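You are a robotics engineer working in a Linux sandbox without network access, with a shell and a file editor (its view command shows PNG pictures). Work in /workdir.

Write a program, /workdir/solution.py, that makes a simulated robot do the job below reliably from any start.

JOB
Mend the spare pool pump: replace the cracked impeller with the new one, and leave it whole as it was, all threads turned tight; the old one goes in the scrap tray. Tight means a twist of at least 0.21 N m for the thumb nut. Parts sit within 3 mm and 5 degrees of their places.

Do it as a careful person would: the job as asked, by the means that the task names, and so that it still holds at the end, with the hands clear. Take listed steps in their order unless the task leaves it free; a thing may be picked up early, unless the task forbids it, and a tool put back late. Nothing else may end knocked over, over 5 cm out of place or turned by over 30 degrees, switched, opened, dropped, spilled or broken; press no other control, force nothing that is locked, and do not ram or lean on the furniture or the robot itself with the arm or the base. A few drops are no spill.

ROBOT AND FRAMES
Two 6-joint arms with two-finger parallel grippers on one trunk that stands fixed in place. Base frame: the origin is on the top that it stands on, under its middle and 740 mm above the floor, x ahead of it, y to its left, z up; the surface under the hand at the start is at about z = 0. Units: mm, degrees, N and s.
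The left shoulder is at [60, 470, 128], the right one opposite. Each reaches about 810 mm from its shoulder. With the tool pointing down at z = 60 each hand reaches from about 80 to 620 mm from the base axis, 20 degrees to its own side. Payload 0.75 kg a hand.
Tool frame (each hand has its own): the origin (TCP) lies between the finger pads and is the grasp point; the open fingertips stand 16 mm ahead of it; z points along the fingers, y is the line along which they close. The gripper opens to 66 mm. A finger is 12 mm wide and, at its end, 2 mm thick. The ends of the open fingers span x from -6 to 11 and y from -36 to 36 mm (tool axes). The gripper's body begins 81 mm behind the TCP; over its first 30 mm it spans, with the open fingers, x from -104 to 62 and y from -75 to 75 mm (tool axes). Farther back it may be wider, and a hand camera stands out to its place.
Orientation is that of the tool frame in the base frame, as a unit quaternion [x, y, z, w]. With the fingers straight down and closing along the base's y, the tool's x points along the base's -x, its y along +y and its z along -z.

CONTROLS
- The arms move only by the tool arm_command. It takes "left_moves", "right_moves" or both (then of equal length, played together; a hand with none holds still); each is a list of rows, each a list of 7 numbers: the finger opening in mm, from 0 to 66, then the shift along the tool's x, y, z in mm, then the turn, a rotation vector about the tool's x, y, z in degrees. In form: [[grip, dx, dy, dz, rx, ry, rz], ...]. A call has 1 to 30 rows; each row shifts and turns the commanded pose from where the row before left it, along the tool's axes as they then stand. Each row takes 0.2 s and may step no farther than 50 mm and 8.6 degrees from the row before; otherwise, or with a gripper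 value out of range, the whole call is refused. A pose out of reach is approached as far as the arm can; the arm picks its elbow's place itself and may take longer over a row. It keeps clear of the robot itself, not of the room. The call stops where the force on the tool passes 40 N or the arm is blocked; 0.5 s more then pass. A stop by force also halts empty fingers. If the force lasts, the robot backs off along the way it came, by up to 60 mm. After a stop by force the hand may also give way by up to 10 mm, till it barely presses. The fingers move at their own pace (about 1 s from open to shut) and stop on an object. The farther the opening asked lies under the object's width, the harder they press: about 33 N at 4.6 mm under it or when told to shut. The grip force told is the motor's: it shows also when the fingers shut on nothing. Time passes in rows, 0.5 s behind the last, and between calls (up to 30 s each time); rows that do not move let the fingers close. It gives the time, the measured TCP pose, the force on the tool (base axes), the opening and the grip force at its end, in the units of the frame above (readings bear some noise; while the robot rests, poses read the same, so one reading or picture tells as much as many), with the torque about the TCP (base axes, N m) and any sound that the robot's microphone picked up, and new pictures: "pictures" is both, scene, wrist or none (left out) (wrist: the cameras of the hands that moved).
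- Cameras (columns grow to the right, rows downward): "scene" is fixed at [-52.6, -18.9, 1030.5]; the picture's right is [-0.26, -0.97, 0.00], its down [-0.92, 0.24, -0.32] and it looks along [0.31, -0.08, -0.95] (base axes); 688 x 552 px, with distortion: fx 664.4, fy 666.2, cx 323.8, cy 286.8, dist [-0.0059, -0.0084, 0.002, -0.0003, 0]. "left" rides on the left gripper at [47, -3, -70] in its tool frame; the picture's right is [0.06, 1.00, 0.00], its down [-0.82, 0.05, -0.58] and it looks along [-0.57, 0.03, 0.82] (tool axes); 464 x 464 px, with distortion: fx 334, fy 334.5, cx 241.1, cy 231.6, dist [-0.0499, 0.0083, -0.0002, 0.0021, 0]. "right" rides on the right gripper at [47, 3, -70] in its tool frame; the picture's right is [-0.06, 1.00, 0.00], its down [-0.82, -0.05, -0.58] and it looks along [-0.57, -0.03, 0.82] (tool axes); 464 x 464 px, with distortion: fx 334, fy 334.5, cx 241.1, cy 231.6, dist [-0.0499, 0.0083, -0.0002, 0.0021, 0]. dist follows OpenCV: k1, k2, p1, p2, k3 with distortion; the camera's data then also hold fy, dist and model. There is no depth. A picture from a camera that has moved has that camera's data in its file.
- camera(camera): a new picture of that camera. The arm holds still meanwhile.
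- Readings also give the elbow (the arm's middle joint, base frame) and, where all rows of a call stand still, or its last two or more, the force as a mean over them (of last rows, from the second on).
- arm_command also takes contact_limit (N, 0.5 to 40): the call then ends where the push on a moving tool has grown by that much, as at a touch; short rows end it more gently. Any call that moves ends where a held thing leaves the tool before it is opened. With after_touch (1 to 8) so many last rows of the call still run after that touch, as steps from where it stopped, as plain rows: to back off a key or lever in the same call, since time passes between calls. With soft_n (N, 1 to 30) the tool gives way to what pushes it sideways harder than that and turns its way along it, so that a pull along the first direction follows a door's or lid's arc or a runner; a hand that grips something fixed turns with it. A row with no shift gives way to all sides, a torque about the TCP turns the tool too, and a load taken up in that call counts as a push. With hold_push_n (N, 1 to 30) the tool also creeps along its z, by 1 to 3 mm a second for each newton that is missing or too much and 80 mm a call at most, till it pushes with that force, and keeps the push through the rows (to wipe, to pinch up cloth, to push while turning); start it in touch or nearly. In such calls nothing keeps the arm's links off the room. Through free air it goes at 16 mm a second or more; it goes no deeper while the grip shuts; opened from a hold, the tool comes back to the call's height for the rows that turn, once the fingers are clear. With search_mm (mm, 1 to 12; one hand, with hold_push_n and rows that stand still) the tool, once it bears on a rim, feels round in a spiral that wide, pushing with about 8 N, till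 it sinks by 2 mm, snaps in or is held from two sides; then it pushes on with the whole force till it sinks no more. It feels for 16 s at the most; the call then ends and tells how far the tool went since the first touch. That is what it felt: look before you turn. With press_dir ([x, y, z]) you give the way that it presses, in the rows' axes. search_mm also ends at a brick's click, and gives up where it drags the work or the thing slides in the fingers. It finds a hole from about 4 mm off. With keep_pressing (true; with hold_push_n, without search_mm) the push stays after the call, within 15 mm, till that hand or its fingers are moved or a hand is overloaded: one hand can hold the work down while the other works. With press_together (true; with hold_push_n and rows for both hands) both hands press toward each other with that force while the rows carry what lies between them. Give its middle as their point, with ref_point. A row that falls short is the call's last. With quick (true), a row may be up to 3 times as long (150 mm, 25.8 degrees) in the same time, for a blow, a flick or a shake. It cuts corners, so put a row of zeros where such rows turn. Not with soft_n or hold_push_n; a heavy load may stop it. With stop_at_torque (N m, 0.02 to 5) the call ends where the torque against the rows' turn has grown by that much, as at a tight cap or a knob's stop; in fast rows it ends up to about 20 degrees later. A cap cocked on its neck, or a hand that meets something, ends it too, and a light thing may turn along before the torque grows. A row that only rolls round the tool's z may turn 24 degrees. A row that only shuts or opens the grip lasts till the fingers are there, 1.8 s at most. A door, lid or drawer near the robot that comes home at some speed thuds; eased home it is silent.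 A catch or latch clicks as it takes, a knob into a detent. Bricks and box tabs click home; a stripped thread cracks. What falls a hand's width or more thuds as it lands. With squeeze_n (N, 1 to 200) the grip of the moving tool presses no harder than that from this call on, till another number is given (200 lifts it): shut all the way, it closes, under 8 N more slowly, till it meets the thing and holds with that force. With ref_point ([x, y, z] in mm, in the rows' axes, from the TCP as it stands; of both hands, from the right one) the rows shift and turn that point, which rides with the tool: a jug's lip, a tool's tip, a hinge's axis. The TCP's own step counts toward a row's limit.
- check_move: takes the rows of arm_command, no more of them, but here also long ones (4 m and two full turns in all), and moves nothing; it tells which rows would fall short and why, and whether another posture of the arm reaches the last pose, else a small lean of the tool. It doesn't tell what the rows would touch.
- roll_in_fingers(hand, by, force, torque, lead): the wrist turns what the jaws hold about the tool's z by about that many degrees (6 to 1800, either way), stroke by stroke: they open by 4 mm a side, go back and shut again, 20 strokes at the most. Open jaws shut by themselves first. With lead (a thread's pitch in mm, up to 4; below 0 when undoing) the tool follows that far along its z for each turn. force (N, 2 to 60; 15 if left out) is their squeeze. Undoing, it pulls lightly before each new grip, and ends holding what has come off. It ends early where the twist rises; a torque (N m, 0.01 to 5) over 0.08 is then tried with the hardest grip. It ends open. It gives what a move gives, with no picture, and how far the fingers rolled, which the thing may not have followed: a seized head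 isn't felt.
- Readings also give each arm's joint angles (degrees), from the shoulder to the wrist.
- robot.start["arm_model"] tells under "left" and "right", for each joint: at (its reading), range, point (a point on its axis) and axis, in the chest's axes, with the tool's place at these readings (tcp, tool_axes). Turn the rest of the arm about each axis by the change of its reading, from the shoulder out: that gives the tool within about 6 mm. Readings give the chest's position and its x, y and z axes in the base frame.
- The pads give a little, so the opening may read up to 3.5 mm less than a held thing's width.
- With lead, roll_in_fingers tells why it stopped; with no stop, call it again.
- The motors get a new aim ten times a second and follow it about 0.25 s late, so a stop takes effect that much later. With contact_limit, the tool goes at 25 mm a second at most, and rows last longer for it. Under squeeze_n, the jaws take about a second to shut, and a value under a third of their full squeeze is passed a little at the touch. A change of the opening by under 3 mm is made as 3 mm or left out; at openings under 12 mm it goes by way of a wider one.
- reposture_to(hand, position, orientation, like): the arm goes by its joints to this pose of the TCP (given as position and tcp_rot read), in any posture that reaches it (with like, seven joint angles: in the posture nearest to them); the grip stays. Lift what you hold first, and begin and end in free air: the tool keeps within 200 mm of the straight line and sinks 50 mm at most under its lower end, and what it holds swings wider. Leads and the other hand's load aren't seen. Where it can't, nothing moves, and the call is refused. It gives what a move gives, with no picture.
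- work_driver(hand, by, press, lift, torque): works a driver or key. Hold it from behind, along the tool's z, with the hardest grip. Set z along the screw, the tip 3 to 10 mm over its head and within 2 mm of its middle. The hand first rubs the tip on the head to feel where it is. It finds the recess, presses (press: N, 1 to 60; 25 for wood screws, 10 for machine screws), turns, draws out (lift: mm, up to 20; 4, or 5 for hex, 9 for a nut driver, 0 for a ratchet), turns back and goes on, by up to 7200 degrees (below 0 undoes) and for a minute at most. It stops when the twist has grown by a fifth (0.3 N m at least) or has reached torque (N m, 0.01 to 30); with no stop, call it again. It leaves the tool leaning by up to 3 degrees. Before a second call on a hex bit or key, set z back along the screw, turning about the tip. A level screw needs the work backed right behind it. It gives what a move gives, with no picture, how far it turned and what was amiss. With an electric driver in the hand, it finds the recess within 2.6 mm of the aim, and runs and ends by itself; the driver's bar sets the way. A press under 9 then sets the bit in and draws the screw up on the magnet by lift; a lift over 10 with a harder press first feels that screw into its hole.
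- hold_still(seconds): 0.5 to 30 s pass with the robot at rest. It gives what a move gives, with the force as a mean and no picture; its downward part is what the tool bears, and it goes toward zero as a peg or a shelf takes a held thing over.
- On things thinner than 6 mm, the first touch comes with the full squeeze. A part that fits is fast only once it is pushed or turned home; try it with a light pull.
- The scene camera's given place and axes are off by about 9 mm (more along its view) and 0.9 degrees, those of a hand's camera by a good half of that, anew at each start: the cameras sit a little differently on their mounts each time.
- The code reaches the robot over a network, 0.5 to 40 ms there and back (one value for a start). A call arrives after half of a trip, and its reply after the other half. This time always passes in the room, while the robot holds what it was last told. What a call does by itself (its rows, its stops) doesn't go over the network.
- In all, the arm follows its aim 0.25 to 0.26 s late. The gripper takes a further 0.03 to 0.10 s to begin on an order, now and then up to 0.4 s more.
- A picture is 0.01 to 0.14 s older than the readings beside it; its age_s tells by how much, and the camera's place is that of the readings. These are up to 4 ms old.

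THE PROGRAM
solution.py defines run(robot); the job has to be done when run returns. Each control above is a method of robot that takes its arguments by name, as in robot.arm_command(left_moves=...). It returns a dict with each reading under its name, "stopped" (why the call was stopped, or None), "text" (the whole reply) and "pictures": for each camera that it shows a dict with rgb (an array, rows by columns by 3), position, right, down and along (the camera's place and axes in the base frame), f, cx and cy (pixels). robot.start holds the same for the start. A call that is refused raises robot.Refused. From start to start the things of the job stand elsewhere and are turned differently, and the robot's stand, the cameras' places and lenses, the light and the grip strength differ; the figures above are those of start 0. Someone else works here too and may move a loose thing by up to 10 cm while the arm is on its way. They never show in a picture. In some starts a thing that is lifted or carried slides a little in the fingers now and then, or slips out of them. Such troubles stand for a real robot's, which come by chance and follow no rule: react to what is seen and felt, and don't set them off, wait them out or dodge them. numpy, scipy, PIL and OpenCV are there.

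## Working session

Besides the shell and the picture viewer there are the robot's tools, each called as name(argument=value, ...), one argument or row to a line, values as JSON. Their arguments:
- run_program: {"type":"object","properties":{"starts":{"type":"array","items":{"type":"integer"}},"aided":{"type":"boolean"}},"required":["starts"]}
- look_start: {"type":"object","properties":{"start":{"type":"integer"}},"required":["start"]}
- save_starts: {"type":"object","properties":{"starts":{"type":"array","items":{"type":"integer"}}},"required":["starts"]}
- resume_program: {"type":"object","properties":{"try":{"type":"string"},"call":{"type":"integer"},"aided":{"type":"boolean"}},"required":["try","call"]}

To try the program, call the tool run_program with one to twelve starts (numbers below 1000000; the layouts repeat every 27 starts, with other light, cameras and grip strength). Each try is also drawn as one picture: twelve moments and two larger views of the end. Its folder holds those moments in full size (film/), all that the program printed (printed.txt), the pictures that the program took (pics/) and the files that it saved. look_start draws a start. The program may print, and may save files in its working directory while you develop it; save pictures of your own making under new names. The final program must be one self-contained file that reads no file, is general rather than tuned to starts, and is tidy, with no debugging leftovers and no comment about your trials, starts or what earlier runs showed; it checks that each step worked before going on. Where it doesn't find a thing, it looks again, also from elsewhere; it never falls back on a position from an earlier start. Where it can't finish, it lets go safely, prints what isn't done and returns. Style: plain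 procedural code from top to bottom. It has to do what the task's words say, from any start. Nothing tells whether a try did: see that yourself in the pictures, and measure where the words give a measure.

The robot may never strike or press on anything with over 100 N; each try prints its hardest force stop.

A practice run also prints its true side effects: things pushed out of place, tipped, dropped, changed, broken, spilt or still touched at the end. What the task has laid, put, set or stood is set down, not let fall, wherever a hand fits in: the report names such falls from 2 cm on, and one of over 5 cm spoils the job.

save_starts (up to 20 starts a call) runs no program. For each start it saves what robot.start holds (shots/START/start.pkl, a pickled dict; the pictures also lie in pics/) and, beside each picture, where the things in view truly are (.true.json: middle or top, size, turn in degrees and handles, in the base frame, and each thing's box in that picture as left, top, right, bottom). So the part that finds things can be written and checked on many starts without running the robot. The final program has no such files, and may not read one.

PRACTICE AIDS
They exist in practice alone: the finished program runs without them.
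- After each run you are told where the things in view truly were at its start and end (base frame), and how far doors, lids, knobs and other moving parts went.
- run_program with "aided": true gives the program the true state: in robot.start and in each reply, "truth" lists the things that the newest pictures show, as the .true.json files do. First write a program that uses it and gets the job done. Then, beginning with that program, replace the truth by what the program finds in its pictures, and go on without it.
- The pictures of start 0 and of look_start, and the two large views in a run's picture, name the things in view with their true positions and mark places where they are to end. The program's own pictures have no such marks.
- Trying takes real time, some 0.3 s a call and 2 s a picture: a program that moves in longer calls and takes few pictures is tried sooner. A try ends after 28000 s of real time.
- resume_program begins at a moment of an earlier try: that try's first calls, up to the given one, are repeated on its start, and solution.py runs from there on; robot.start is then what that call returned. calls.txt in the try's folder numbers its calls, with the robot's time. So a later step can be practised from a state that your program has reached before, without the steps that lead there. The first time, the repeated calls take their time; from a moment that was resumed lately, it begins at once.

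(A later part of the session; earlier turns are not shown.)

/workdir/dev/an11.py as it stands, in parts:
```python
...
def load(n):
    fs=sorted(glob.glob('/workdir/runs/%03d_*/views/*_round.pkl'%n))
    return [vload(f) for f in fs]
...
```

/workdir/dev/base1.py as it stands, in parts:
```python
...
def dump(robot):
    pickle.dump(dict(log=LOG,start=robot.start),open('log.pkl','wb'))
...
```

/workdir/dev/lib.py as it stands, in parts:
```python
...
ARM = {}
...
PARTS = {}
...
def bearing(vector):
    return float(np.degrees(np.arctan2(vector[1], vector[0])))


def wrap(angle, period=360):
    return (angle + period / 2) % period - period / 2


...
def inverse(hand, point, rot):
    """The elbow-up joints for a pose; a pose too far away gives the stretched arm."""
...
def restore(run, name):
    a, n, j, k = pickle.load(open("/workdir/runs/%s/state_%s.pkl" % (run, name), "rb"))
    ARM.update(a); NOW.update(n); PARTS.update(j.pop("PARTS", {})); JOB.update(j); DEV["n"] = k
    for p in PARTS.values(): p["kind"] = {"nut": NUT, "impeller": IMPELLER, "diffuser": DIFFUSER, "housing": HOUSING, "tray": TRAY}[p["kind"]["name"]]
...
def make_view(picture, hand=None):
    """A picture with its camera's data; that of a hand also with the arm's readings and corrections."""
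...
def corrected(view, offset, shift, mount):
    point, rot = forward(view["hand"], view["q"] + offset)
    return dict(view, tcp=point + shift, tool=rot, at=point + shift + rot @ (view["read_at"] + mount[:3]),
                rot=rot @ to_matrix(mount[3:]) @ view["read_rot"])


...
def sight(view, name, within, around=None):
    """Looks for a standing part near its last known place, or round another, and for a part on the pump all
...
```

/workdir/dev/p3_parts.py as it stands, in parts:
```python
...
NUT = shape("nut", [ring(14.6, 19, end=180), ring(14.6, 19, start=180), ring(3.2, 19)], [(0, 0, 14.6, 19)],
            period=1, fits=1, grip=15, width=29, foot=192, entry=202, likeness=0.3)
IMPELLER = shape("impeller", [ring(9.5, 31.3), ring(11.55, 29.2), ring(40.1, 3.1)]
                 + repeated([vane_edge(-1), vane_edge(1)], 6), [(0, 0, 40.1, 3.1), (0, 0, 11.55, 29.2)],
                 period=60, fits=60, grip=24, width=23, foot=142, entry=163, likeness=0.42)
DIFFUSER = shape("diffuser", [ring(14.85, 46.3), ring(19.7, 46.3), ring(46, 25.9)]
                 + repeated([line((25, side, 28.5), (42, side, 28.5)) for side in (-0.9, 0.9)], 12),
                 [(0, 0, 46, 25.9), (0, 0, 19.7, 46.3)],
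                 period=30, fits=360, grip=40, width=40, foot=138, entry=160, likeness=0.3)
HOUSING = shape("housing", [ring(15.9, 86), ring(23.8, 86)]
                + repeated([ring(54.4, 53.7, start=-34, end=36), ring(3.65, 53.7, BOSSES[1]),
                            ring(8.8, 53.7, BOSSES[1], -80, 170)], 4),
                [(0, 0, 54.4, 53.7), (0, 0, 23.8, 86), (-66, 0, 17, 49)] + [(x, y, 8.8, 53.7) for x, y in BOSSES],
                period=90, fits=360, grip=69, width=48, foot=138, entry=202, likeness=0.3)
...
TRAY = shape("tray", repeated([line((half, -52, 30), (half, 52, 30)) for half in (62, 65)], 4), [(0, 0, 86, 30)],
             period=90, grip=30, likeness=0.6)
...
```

View /workdir/pics/m.png

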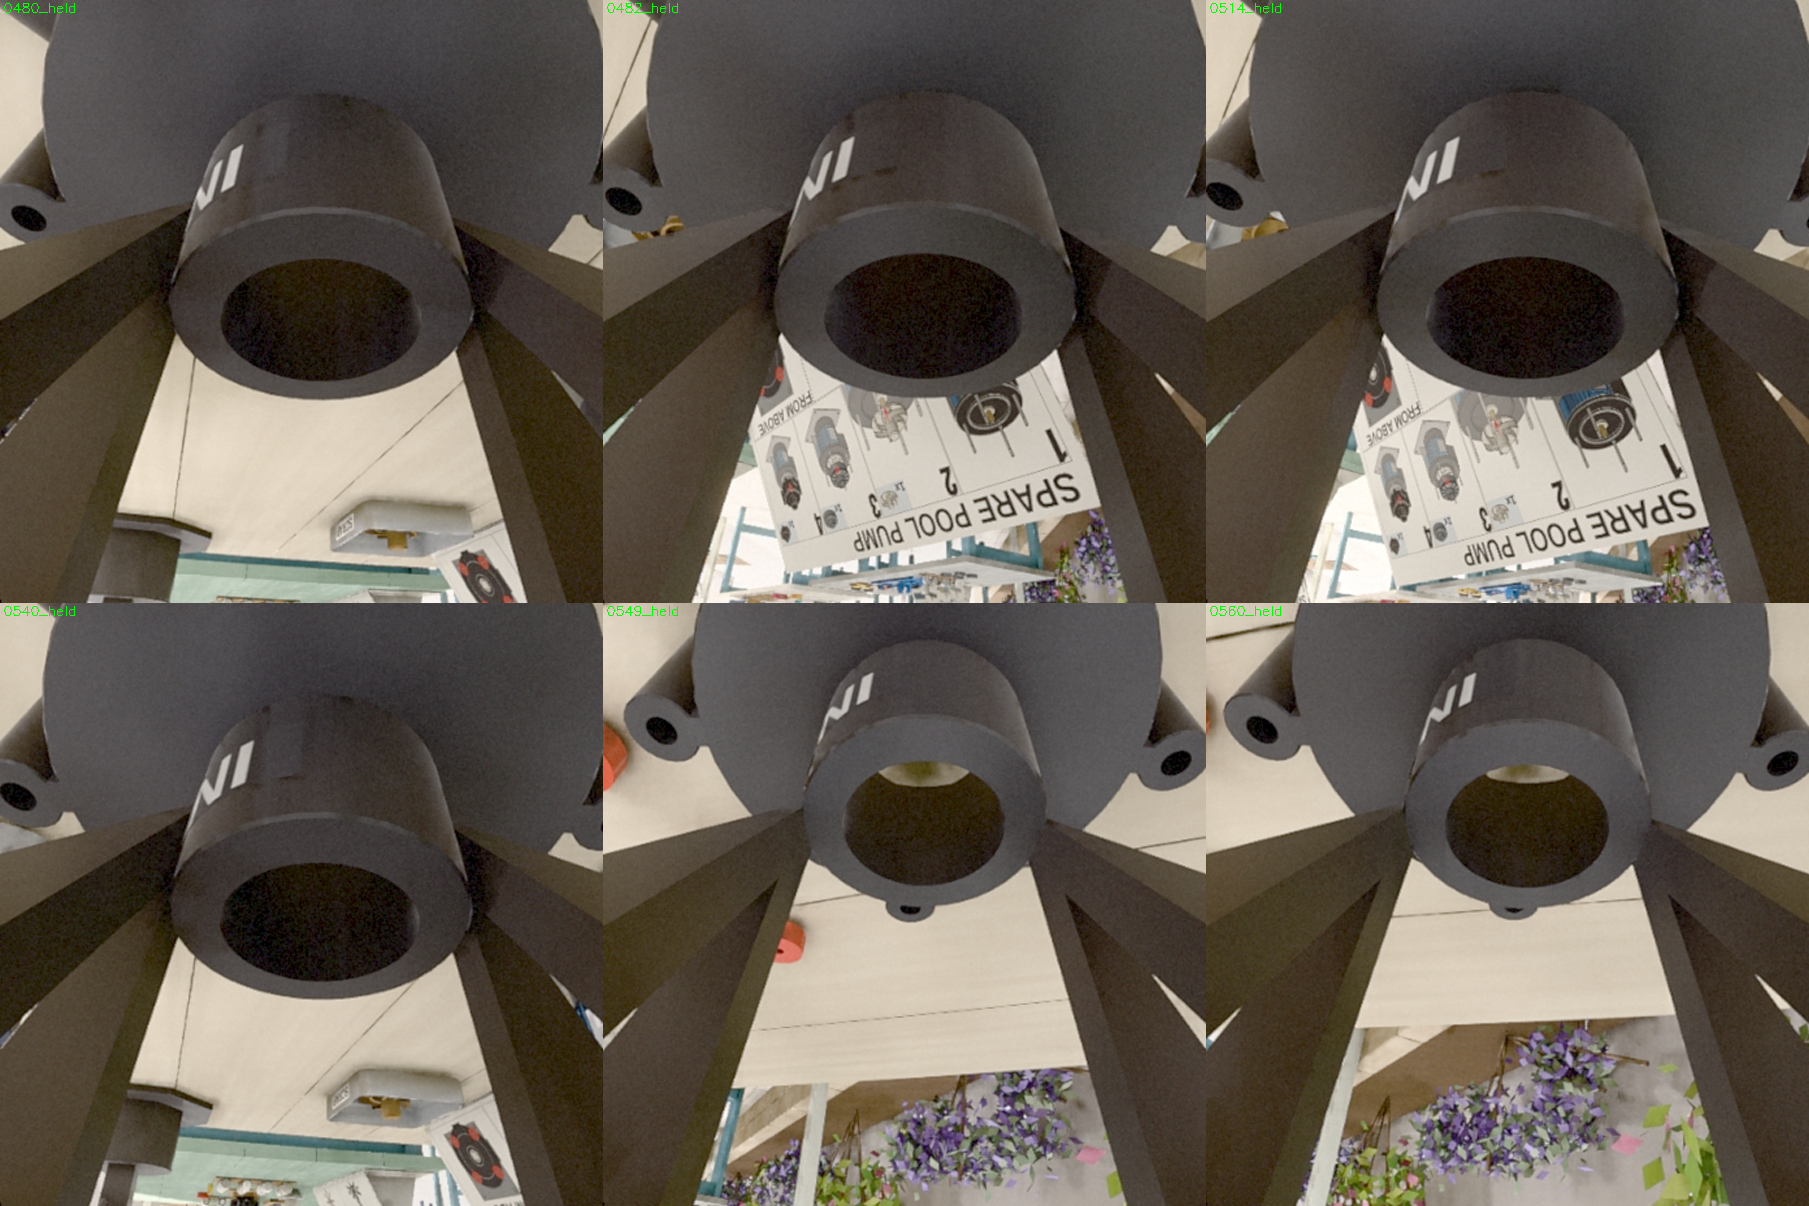

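```bash
cd /workdir/runs; awk '/CHECKPOINT s13/{f=1} /CHECKPOINT s14/{f=0} f' 064_start99991/notes.txt | grep -v settle | cut -c1-200; for s in 1001 40007 99991; do echo $s; ls 063_start$s/pics | grep png | sort -n | tr '\n' ' ' | sed 's/_left.png/L/g; s/_right.png/R/g' | cut -c250-; echo; done; grep -h "sight new imp" 064*/notes.txt | cut -c1-190
```

```text
[418 824s] CHECKPOINT s13
[418 824s] PICK left diffuser 0.00
[420 830s] sight diffuser score 0.51 q 0.87 [458.76 360.26  -0.77] 36.68 [-0.01 -0.15] moved [ 0.18 -0.18 -0.82] TRUE [465.0, 364.0] z[0.0, 46.0] yaw -53.0 tilt 0
[423 833s] around diffuser q 0.87 [-0.3   0.    0.27] [-0.18  0.6   0.03]
[424 834s] closed diffuser 38.60 [-0.2   0.49 -0.49] 32.90
[425 836s] lifted 38.60 [-1.78  0.82 -2.81] [-0.1, -0.5, -4.8]
[426 836s] hold diffuser q 0.85 [3.04 0.19 6.42] d [-0.08 -0.06 -0.58] [0.36 0.55 0.38] at [456.55 361.12  10.08] 36.79 TRUE [464.0, 364.0] z[10.0, 57.0] yaw -53.0 tilt 1
[428 841s] hold diffuser q 0.88 [2.91 0.06 6.72] d [-0.25  0.11  0.3 ] [-0.35 -0.18 -0.05] at [338.67 101.84 170.13] -0.39 TRUE [346.0, 105.0] z[170.0, 217.0] yaw -90.0 tilt 0
[434 847s]   lower [341.51  99.31 210.23] [-0.1  -0.59  2.49] [6.0, -7.3, 3.5]
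[435 848s]   lower [342.    98.92 206.04] [ 0.38 -0.98  1.73] [7.5, -7.4, 2.8]
[436 849s]   lower [341.99  98.74 202.84] [ 0.37 -1.17  1.95] [7.1, -8.3, 3.6]
[437 850s]   lower [341.67  99.17 197.64] [ 0.05 -0.74  0.17] [7.3, -10.2, 3.3]
[438 851s]   lower [341.76  98.78 194.74] [ 0.14 -1.12  0.69] [6.0, -8.6, 2.3]
[439 852s]   lower [341.95  99.09 191.74] [ 0.33 -0.82  1.11] [6.1, -8.4, 3.8]
[440 853s]   lower [341.75  99.1  190.02] [ 0.13 -0.8   2.82] [8.1, -8.7, 4.9]
[441 854s]   lower [342.14  99.7  189.37] [ 0.53 -0.21  5.59] [7.3, -7.7, 6.7]
[441 854s] probe diffuser 0 foot 142.60 [ 0.53 -0.21  5.59] TRUE [348.0, 105.0] z[141.0, 190.0] yaw -90.0 tilt 1
[448 861s]   lower [344.34 100.38 190.29] [ 0.1  -0.28  1.18] [6.7, -10.4, 4.7]
[449 862s]   lower [344.24 100.48 190.18] [-0.   -0.18  4.29] [6.0, -8.9, 5.6]
[450 863s]   lower [344.04 100.58 190.14] [-0.2  -0.08  7.47] [4.9, -5.9, 9.3]
[450 863s] probe diffuser 1 foot 143.36 [-0.2  -0.08  7.47] TRUE [350.0, 106.0] z[142.0, 191.0] yaw -89.0 tilt 1
[457 870s]   lower [343.73 100.37 190.42] [ 0.6  -0.69  1.78] [8.0, -10.5, 4.2]
[458 871s]   lower [342.63 100.48 189.6 ] [-0.5  -0.58  4.18] [6.4, -10.0, 4.7]
[459 872s]   lower [342.22 101.09 186.13] [-0.92  0.04  3.93] [6.3, -7.4, 3.0]
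[460 873s]   lower [342.72 100.3  184.5 ] [-0.42 -0.76  5.53] [5.7, -7.0, 6.7]
[460 873s] probe diffuser 2 foot 137.73 [-0.42 -0.76  5.53] TRUE [349.0, 106.0] z[138.0, 184.0] yaw -92.0 tilt 0
[464 877s] sight diffuser score 0.50 q 0.92 [340.7  102.63 138.  ] -3.82 [ 0.15 -0.21] moved [ 0.7  -0.58 -3.28] TRUE [348.0, 106.0] z[138.0, 184.0] yaw -94.0 tilt 0
[464 877s] FITTED diffuser True [ 0.44 -0.11 -0.21] -3.58 [ 0.15 -0.21]
1001
350L 356L 358L 376L 378L 383L 386L 388L 407L 410L 415L 421L 423L 442L 447R 449R 453R 457R 459R 477R 480R 484L 489L 495L 497L 524L 526L 531L 535L 537L 556L 558L 562L 569L 571L 610L 612L 617L 620L 622L 640L 642L 647L 653L 655L 685L 687L 691L 696L 700L 717L 721L 777L 780L 783L 786L 789L 795L 797L 813L 817L 930L 932L 936L 939L 942L 987L 990L 1051L 1053L 1058L 1062L 1064L 1101L 1123L 1128L 1208L 

40007
339L 345L 347L 365L 368L 371L 374L 376L 394L 396L 400L 403L 405L 423L 427R 430R 434R 440R 443R 460R 464R 468L 473L 476L 478L 497L 499L 502L 505L 507L 525L 527L 530L 533L 536L 554L 556L 559L 565L 567L 598L 600L 603L 607L 609L 625L 628L 685L 688R 692R 695R 697R 713R 718R 817R 820L 824L 827L 830L 847L 852L 912L 916R 920R 925R 928R 962R 967R 1028R 

99991
312L 317L 319L 336L 338L 342L 345L 347L 365L 368L 372L 375L 377L 395L 400R 402R 405R 411R 413R 431R 434R 438L 442L 445L 448L 466L 468L 471L 477L 479L 497L 499L 502L 506L 508L 524L 526L 529L 532L 534L 565L 567L 572L 576L 579L 597L 601L 655L 657L 660L 663L 665L 682L 686L 755L 757L 762L 767L 769L 786L 789L 844L 847L 850L 853L 855L 881L 884L 941L 

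[23 42s] sight new impeller score 0.71 q 0.79 [259.16 -81.55   0.05] 15.20 [0. 0.] moved [259.16 -81.55   0.05] TRUE [264.0, -77.0] z[0.0, 31.0] yaw -75.0 tilt 0
[416 873s] sight new impeller score 0.66 q 0.78 [257.7  -79.94   2.  ] 14.79 [0.14 0.1 ] moved [-1.46  1.6   1.95] TRUE [264.0, -77.0] z[0.0, 31.0] yaw -75.0 tilt 0
[456 915s] sight new impeller score 0.64 q 0.77 [379.51  68.26 143.17] 60.71 [0.07 0.11] moved [-0.3  -0.   -0.79] TRUE [384.0, 71.0] z[142.0, 173.0] yaw -28.0 tilt 0
[23 42s] sight new impeller score 0.70 q 0.83 [206.41 -25.62  -0.31] 7.16 [0. 0.] moved [206.41 -25.62  -0.31] TRUE [213.0, -21.0] z[0.0, 31.0] yaw 158.0 tilt 0
[414 867s] sight new impeller score 0.65 q 0.84 [205.47 -24.57   0.11] 7.09 [-0.01  0.15] moved [-0.94  1.05  0.43] TRUE [213.0, -21.0] z[0.0, 31.0] yaw 158.0 tilt 0
[442 897s] sight new impeller score 0.69 q 0.85 [377.84  66.29 142.28] 59.01 [-0.16  0.12] moved [0.18 0.2  0.45] TRUE [383.0, 71.0] z[142.0, 173.0] yaw -150.0 tilt 0
[23 41s] sight new impeller score 0.65 q 0.78 [244.5  -92.07   0.99] -1.67 [0. 0.] moved [244.5  -92.07   0.99] TRUE [234.0, -92.0] z[0.0, 31.0] yaw -32.0 tilt 0
[423 886s] sight new impeller score 0.62 q 0.82 [243.47 -91.27   0.63] -1.54 [0.07 0.19] moved [-1.03  0.8  -0.36] TRUE [234.0, -92.0] z[0.0, 31.0] yaw -32.0 tilt 0
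[452 918s] sight new impeller score 0.71 q 0.83 [357.14  37.65 142.5 ] 59.84 [0.05 0.11] moved [ 0.27  0.03 -1.99] TRUE [348.0, 35.0] z[142.0, 173.0] yaw 30.0 tilt 0
[23 43s] sight new impeller score 0.74 q 0.82 [251.37 -17.65  -2.11] -10.36 [ 0. -0.] moved [251.37 -17.65  -2.11] TRUE [252.0, -17.0] z[0.0, 31.0] yaw -40.0 tilt 0
[394 781s] sight new impeller score 0.65 q 0.81 [251.14 -16.63  -0.48] -10.35 [-0.13 -0.06] moved [-0.23  1.02  1.63] TRUE [252.0, -17.0] z[0.0, 31.0] yaw -40.0 tilt 0
[431 822s] sight new impeller score 0.70 q 0.80 [347.35 105.59 142.92] 120.79 [-0.21  0.08] moved [-0.21 -0.07  0.56] TRUE [348.0, 106.0] z[142.0, 173.0] yaw 91.0 tilt 0
[23 44s] sight new impeller score 0.76 q 0.87 [194.45  44.1   -0.5 ] -18.72 [-0. -0.] moved [194.45  44.1   -0.5 ] TRUE [203.0, 47.0] z[0.0, 31.0] yaw 132.0 tilt 0
[390 792s] sight new impeller score 0.57 q 0.81 [193.57  45.14   0.39] -18.44 [ 0.01 -0.04] moved [-0.88  1.04  0.88] TRUE [203.0, 47.0] z[0.0, 31.0] yaw 132.0 tilt 0
[418 824s] sight new impeller score 0.62 q 0.85 [340.26 102.69 142.57] 59.48 [-0.46  1.1 ] moved [ 0.04 -0.51 -3.42] TRUE [348.0, 106.0] z[141.0, 174.0] yaw -150.0 tilt 1
```

```bash
cd /workdir/dev; cat > an14.py <<'EOF'
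from tools import *
import json
def pic_view(f, ref, width):
    j=json.load(open(f[:-4]+'.json')); j['rgb']=np.asarray(Image.open(f).convert('RGB'))
    v=make_view(j); hand=ref['hand']
    rot=v['rot']@ref['read_rot'].T; p=v['at']-rot@ref['read_at']
    v.update(hand=hand,q=inverse(hand,p,rot),opening=width,read_at=ref['read_at'],read_rot=ref['read_rot'])
    a=ARM[hand]; return corrected(v,a['offset'],a['shift'],a['mount'])
if __name__=='__main__':
  for s,run,calls in ((1001,'063',(524,526,556,558,610)),(40007,'063',(497,499,525)),(99991,'063',(466,468,497)),(72,'062',(478,480,519))):
    d='064_start%d'%s
    ref=pickle.load(open(sorted(glob.glob('/workdir/runs/%s/views/*_fitted.pkl'%d))[0],'rb'))[0]
    for c in calls:
        restore(d,'s13'); part=PARTS['new impeller']; part['at'],part['rot']=part['seat']
        v=pic_view('/workdir/runs/%s_start%d/pics/%03d_left.png'%(run,s,c),ref,38.)
        seen=sight(v,'new impeller',4)
        print('   ==',s,c,seen,part['at']-part['seat'][0],wrap(bearing(part['rot'][:,0])-bearing(part['seat'][1][:,0]),60))
EOF
python3 an14.py | cut -c1-170
```

```text
sight new impeller score 0.68 q 0.82 [379.74  68.   144.92] 0.32 [-0.15 -0.18] moved [-0.01  0.21  2.17] TRUE [384.0, 71.0] z[142.0, 173.0] yaw -28.0 tilt 0
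   == 1001 524 True [-0.01  0.21  2.17] 0.9483863410583702
sight new impeller score 0.71 q 0.82 [379.71  67.93 144.94] 0.25 [-0.24 -0.15] moved [-0.04  0.14  2.19] TRUE [384.0, 71.0] z[142.0, 173.0] yaw -28.0 tilt 0
   == 1001 526 True [-0.04  0.14  2.19] 0.8730425433315112
sight new impeller score 0.71 q 0.78 [379.58  67.77 145.29] -0.91 [ 0.21 -0.06] moved [-0.16 -0.02  2.54] TRUE [384.0, 71.0] z[142.0, 173.0] yaw -28.0 tilt 0
   == 1001 556 True [-0.16 -0.02  2.54] -0.2854601334740039
sight new impeller score 0.69 q 0.80 [380.1   67.65 145.18] -0.89 [ 0.14 -0.12] moved [ 0.35 -0.14  2.42] TRUE [384.0, 71.0] z[142.0, 173.0] yaw -28.0 tilt 0
   == 1001 558 True [ 0.35 -0.14  2.42] -0.26047842869122917
sight new impeller score 0.69 q 0.80 [379.74  68.2  143.33] -3.18 [0.03 0.12] moved [-0.01  0.41  0.57] TRUE [384.0, 71.0] z[142.0, 173.0] yaw -28.0 tilt 0
   == 1001 610 True [-0.01  0.41  0.57] -2.5542768533697284
sight new impeller score 0.68 q 0.80 [357.23  37.62 143.7 ] -0.50 [-0.46  0.32] moved [0.14 0.13 1.75] TRUE [348.0, 35.0] z[142.0, 173.0] yaw 30.0 tilt 0
   == 40007 497 True [0.14 0.13 1.75] -0.6019184858322504
sight new impeller score 0.67 q 0.79 [357.33  37.65 143.45] -0.65 [-0.5   0.33] moved [0.24 0.16 1.5 ] TRUE [348.0, 35.0] z[142.0, 173.0] yaw 30.0 tilt 0
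   == 40007 499 True [0.24 0.16 1.5 ] -0.7547069823950885
sight new impeller score 0.71 q 0.81 [357.09  37.42 142.58] 0.01 [-0.23  0.5 ] moved [-0.   -0.07  0.63] TRUE [348.0, 35.0] z[142.0, 173.0] yaw 30.0 tilt 0
   == 40007 525 True [-0.   -0.07  0.63] -0.09348598159997579
sight new impeller score 0.61 q 0.81 [340.   102.43 143.98] -0.67 [-0.51  0.36] moved [-0.25 -0.43  1.86] TRUE [348.0, 106.0] z[141.0, 174.0] yaw -150.0 tilt 1
   == 99991 466 True [-0.25 -0.43  1.86] -0.41780868122460646
sight new impeller score 0.63 q 0.84 [339.67 102.52 144.15] -0.69 [-0.49  0.43] moved [-0.57 -0.35  2.03] TRUE [348.0, 106.0] z[141.0, 174.0] yaw -150.0 tilt 1
   == 99991 468 True [-0.57 -0.35  2.03] -0.4388359675649198
sight new impeller score 0.63 q 0.83 [340.62 103.25 142.25] -0.50 [ 0.09 -0.33] moved [0.37 0.38 0.14] TRUE [348.0, 106.0] z[141.0, 174.0] yaw -150.0 tilt 1
   == 99991 497 True [0.37 0.38 0.14] -0.24713623600993984
sight new impeller score 0.67 q 0.82 [346.96 105.59 144.49] 0.22 [ 0.33 -1.36] moved [-0.18  0.23  2.06] TRUE [348.0, 106.0] z[142.0, 173.0] yaw 91.0 tilt 0
   == 72 478 True [-0.18  0.23  2.06] 0.5495634870156465
sight new impeller score 0.72 q 0.81 [347.2  105.37 144.37] 0.23 [ 0.35 -1.39] moved [0.07 0.01 1.94] TRUE [348.0, 106.0] z[142.0, 173.0] yaw 91.0 tilt 0
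   == 72 480 True [0.07 0.01 1.94] 0.5608966390980683
sight new impeller score 0.71 q 0.81 [347.25 105.25 142.87] 0.64 [-0.14  0.03] moved [ 0.11 -0.11  0.43] TRUE [348.0, 106.0] z[142.0, 173.0] yaw 91.0 tilt 0
   == 72 519 True [ 0.11 -0.11  0.43] 0.9757375187624966
```

```bash
cd /workdir/runs; for s in 1001 40007 72 99991 123456; do echo $s; awk '/CHECKPOINT s12/{f=1} /CHECKPOINT s13/{f=0} f' 064_start$s/notes.txt | grep "lower\|probe\|FITTED" | cut -c1-150 | tail -12; done
```

```text
1001
[438 898s]   lower [381.66  66.04 188.19] [-0.88 -0.81  5.83] [7.1, -7.8, 7.2]
[439 899s]   lower [381.35  66.26 187.38] [-1.19 -0.59  8.26] [6.2, -7.6, 7.4]
[439 899s] probe new impeller 0 foot 155.42 [-1.19 -0.59  8.26] TRUE [384.0, 71.0] z[154.0, 187.0] yaw -30.0 tilt 1
[446 905s]   lower [381.99  66.1  190.42] [-0.1   0.    2.92] [6.6, -10.3, 6.5]
[447 906s]   lower [382.05  66.24 184.72] [-0.03  0.14  0.25] [6.4, -10.0, 4.5]
[448 907s]   lower [382.04  66.07 180.92] [-0.05 -0.03 -0.53] [6.3, -10.5, 3.6]
[449 908s]   lower [382.03  66.18 179.41] [-0.06  0.08  0.99] [4.3, -7.5, 3.4]
[450 909s]   lower [381.91  66.1  176.11] [-0.18  0.    0.71] [5.6, -8.5, 3.7]
[451 910s]   lower [381.59  66.33 174.91] [-0.5   0.23  2.53] [5.1, -9.1, 6.1]
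[452 911s]   lower [381.49  66.33 174.91] [-0.6   0.23  5.55] [5.2, -7.5, 8.1]
[452 911s] probe new impeller 1 foot 142.96 [-0.6   0.23  5.55] TRUE [384.0, 71.0] z[142.0, 173.0] yaw -28.0 tilt 0
[456 915s] FITTED new impeller True [-0.24  0.47  0.42] 1.33 [0.07 0.11]
40007
[440 907s]   lower [359.37  36.33 195.3 ] [ 0.1  -0.79  1.66] [8.7, -11.7, 4.0]
[441 908s]   lower [359.66  36.45 191.59] [ 0.39 -0.67  1.29] [9.2, -12.7, 4.0]
[442 909s]   lower [359.36  36.46 188.31] [ 0.08 -0.66  1.35] [10.6, -13.7, 3.9]
[443 910s]   lower [359.65  36.48 184.91] [ 0.38 -0.64  1.29] [10.7, -15.4, 3.6]
[444 911s]   lower [359.34  36.08 181.62] [ 0.06 -1.04  1.34] [9.2, -10.4, 2.7]
[445 912s]   lower [359.43  36.09 178.62] [ 0.16 -1.03  1.68] [8.8, -12.0, 1.8]
[446 912s]   lower [359.22  36.21 174.31] [-0.05 -0.91  0.71] [10.9, -13.3, 3.2]
[447 913s]   lower [359.12  36.31 174.35] [-0.15 -0.81  4.08] [9.7, -12.3, 4.4]
[448 914s]   lower [359.01  36.41 174.51] [-0.26 -0.71  7.59] [8.9, -12.7, 6.4]
[448 914s] probe new impeller 0 foot 142.34 [-0.26 -0.71  7.59] TRUE [348.0, 36.0] z[141.0, 174.0] yaw 30.0 tilt 1
[452 918s] FITTED new impeller True [0.05 0.16 0.55] -0.26 [0.05 0.11]
72
[413 805s]   lower [349.73 103.74 187.16] [0.06 0.62 4.52] [6.7, -8.3, 5.3]
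[414 806s]   lower [349.64 103.83 185.26] [-0.03  0.71  5.91] [6.2, -8.5, 7.0]
[415 806s]   lower [349.65 103.71 183.65] [-0.02  0.6   7.59] [4.2, -6.9, 8.2]
[416 807s]   lower [349.56 103.8  181.25] [-0.11  0.68  8.47] [1.9, -1.8, 7.5]
[417 808s]   lower [349.68 103.58 178.25] [0.01 0.47 8.75] [3.6, -3.6, 10.5]
[417 808s] probe new impeller 0 foot 146.66 [0.01 0.47 8.75] TRUE [348.0, 106.0] z[145.0, 179.0] yaw 90.0 tilt 1
[424 815s]   lower [350.65 103.02 181.17] [ 0.41 -0.31  1.39] [-0.6, -0.5, 3.8]
[425 816s]   lower [350.46 103.2  178.07] [ 0.22 -0.13  1.46] [0.9, -2.3, 3.9]
[426 817s]   lower [350.37 103.38 174.97] [0.14 0.06 1.54] [1.0, -2.8, 3.7]
[427 818s]   lower [350.38 103.08 173.76] [ 0.14 -0.25  3.52] [1.7, -4.1, 9.2]
[427 818s] probe new impeller 1 foot 142.25 [ 0.14 -0.25  3.52] TRUE [348.0, 106.0] z[142.0, 173.0] yaw 91.0 tilt 0
[431 822s] FITTED new impeller True [0.21 0.23 0.48] 1.12 [-0.21  0.08]
99991
[406 812s]   lower [342.75 100.86 193.94] [ 0.19 -0.39  1.2 ] [8.0, -9.1, 2.8]
[407 813s]   lower [342.74 100.87 190.44] [ 0.18 -0.37  1.02] [8.3, -10.0, 2.9]
[408 814s]   lower [342.83 100.59 187.82] [ 0.28 -0.66  1.73] [7.4, -8.4, 3.0]
[409 815s]   lower [342.72 100.81 183.32] [ 0.16 -0.44  0.55] [8.0, -10.0, 3.5]
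[410 816s]   lower [342.71 100.53 179.62] [ 0.15 -0.72  0.17] [7.5, -8.9, 2.9]
[411 817s]   lower [342.6  100.84 177.02] [ 0.04 -0.41  0.89] [6.3, -6.6, 3.4]
[412 818s]   lower [342.59 100.95 173.92] [ 0.04 -0.29  1.11] [-0.4, 1.9, 0.8]
[413 818s]   lower [342.69 100.85 173.12] [ 0.13 -0.39  3.63] [4.2, -5.6, 11.1]
[414 820s]   lower [342.69 100.86 173.07] [ 0.14 -0.38  6.9 ] [3.1, -5.7, 13.5]
[414 820s] probe new impeller 0 foot 142.27 [ 0.14 -0.38  6.9 ] TRUE [348.0, 106.0] z[142.0, 173.0] yaw -150.0 tilt 0
[418 824s] FITTED new impeller True [ 0.02 -0.18  0.45] -0.26 [-0.46  1.1 ]
123456
[430 886s]   lower [379.93  62.37 195.4 ] [ 0.38 -0.3   0.53] [10.4, -15.2, 5.4]
[431 886s]   lower [379.81  62.68 192.4 ] [0.25 0.01 0.86] [11.2, -15.7, 5.0]
[432 888s]   lower [380.28  62.68 188.89] [0.73 0.01 0.7 ] [11.6, -16.0, 4.6]
[433 888s]   lower [380.36  62.69 185.39] [0.81 0.02 0.54] [12.1, -15.0, 4.3]
[434 889s]   lower [380.34  62.5  181.69] [ 0.79 -0.17  0.17] [11.1, -14.9, 3.8]
[435 890s]   lower [380.32  62.7  178.59] [0.77 0.03 0.41] [10.8, -15.1, 3.9]
[436 891s]   lower [380.5   62.81 175.77] [0.95 0.14 0.93] [7.5, -11.3, 1.3]
[437 892s]   lower [380.6   62.81 175.87] [1.05 0.14 4.37] [6.5, -11.3, 2.9]
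[438 893s]   lower [380.38  62.92 173.17] [0.83 0.25 5.01] [9.3, -11.7, 5.7]
[438 893s] probe new impeller 0 foot 141.75 [0.83 0.25 5.01] TRUE [383.0, 71.0] z[142.0, 173.0] yaw -150.0 tilt 0
[442 897s] FITTED new impeller True [-0.12  0.59  0.34] -0.55 [-0.16  0.12]
```

```bash
cd /workdir/dev; grep -n -B1 -A24 "^def track" p3_parts.py; cat > an15.py <<'EOF'
from tools import *
lib.note=lambda *a:None
KINDS={"nut":NUT,"impeller":IMPELLER,"diffuser":DIFFUSER,"housing":HOUSING,"tray":TRAY}
out=[]
for f in sorted(glob.glob('/workdir/runs/*/views/*_held.pkl')):
    try: v,A,J=pickle.load(open(f,'rb'))
    except Exception as e: continue
    P=J.get('PARTS') or {}
    n=A[v['hand']].get('held') if v.get('hand') else None
    if not n or n not in P or 'hold' not in P[n]: continue
    out.append((f,n,bool(v.get('truth')),round(float(np.degrees(np.arccos(np.clip(-P[n]['hold'][1][2,2],-1,1)))))))
import collections
print(collections.Counter((n,t) for f,n,t,_ in out))
print(collections.Counter(t//5*5 for f,n,_,t in out if n=='housing'))
pickle.dump(out,open('/tmp/held.pkl','wb'))
EOF
python3 an15.py; nproc
```

```text
178-
179:def track(view, kind, at, rot):
180-    """The pose of a part between the fingers, which may have slid or swung from the supposed one, and the share
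181-    of its outline that lies on edges. From so near, a nut's and the housing's spin doesn't show."""
182-    spins = kind not in (NUT, HOUSING)
183-    spread, turns = np.array([3, 1.5, 3, 1, 3, 3 if spins else 0.01]), np.arange(-6, 7, 3) if spins else [0]
184-    axes = np.c_[np.cross(view["tool"][:, 1], -rot[:, 2]), view["tool"][:, 1], -rot[:, 2]]
185-    best = refine(view, kind, at, rot, axes, spread)
186-    for slides, swings in (([0], [0]), ([0, 4, 8, 12], [-16, -8, 0, 8, 16])):
187-        starts = [(at + kind["grip"] * (rot - turned)[:, 2] - slide * UP, turned) for slide in slides
188-                  for turned in [to_matrix(swing * view["tool"][:, 1]) @ rot for swing in swings]]
189-        matches = sorted((match(view, kind, *start, 8, turns) for start in starts), key=lambda m: -m[0])
190-        for _, place, turned in matches[:4]:
191-            found = refine(view, kind, place, turned, axes, spread)
192-            if found[2] > best[2] + 0.03:
193-                best = found
194-        if best[2] > 0.72:
195-            break
196-    return best
197-
198-
199-def pose_on_pump(views, kind):
200-    """The pose of a housing or diffuser that lies anyhow on the pump, leaning outward, and its agreement with the
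201-    views: its edges have to lie on theirs, and the housing's skin on their dark patches."""
202-    fields = [edge_fields(cv2.GaussianBlur(tones(view), (0, 0), 1.0), 2.0) for view in views]
203-    lights = [cv2.threshold(brightness(view).astype(np.uint8), 0, 1, cv2.THRESH_OTSU)[1] for view in views]
Counter({('housing', True): 172, ('diffuser', True): 145, ('old impeller', True): 130, ('third nut', True): 102, ('fourth nut', True): 101, ('first nut', True): 93, ('second nut', True): 92, ('new impeller', True): 66, ('thumb nut 1', True): 1})
Counter({0: 65, 15: 49, 20: 24, 5: 16, 10: 14, 50: 1, 45: 1, 40: 1, 35: 1})
2
```

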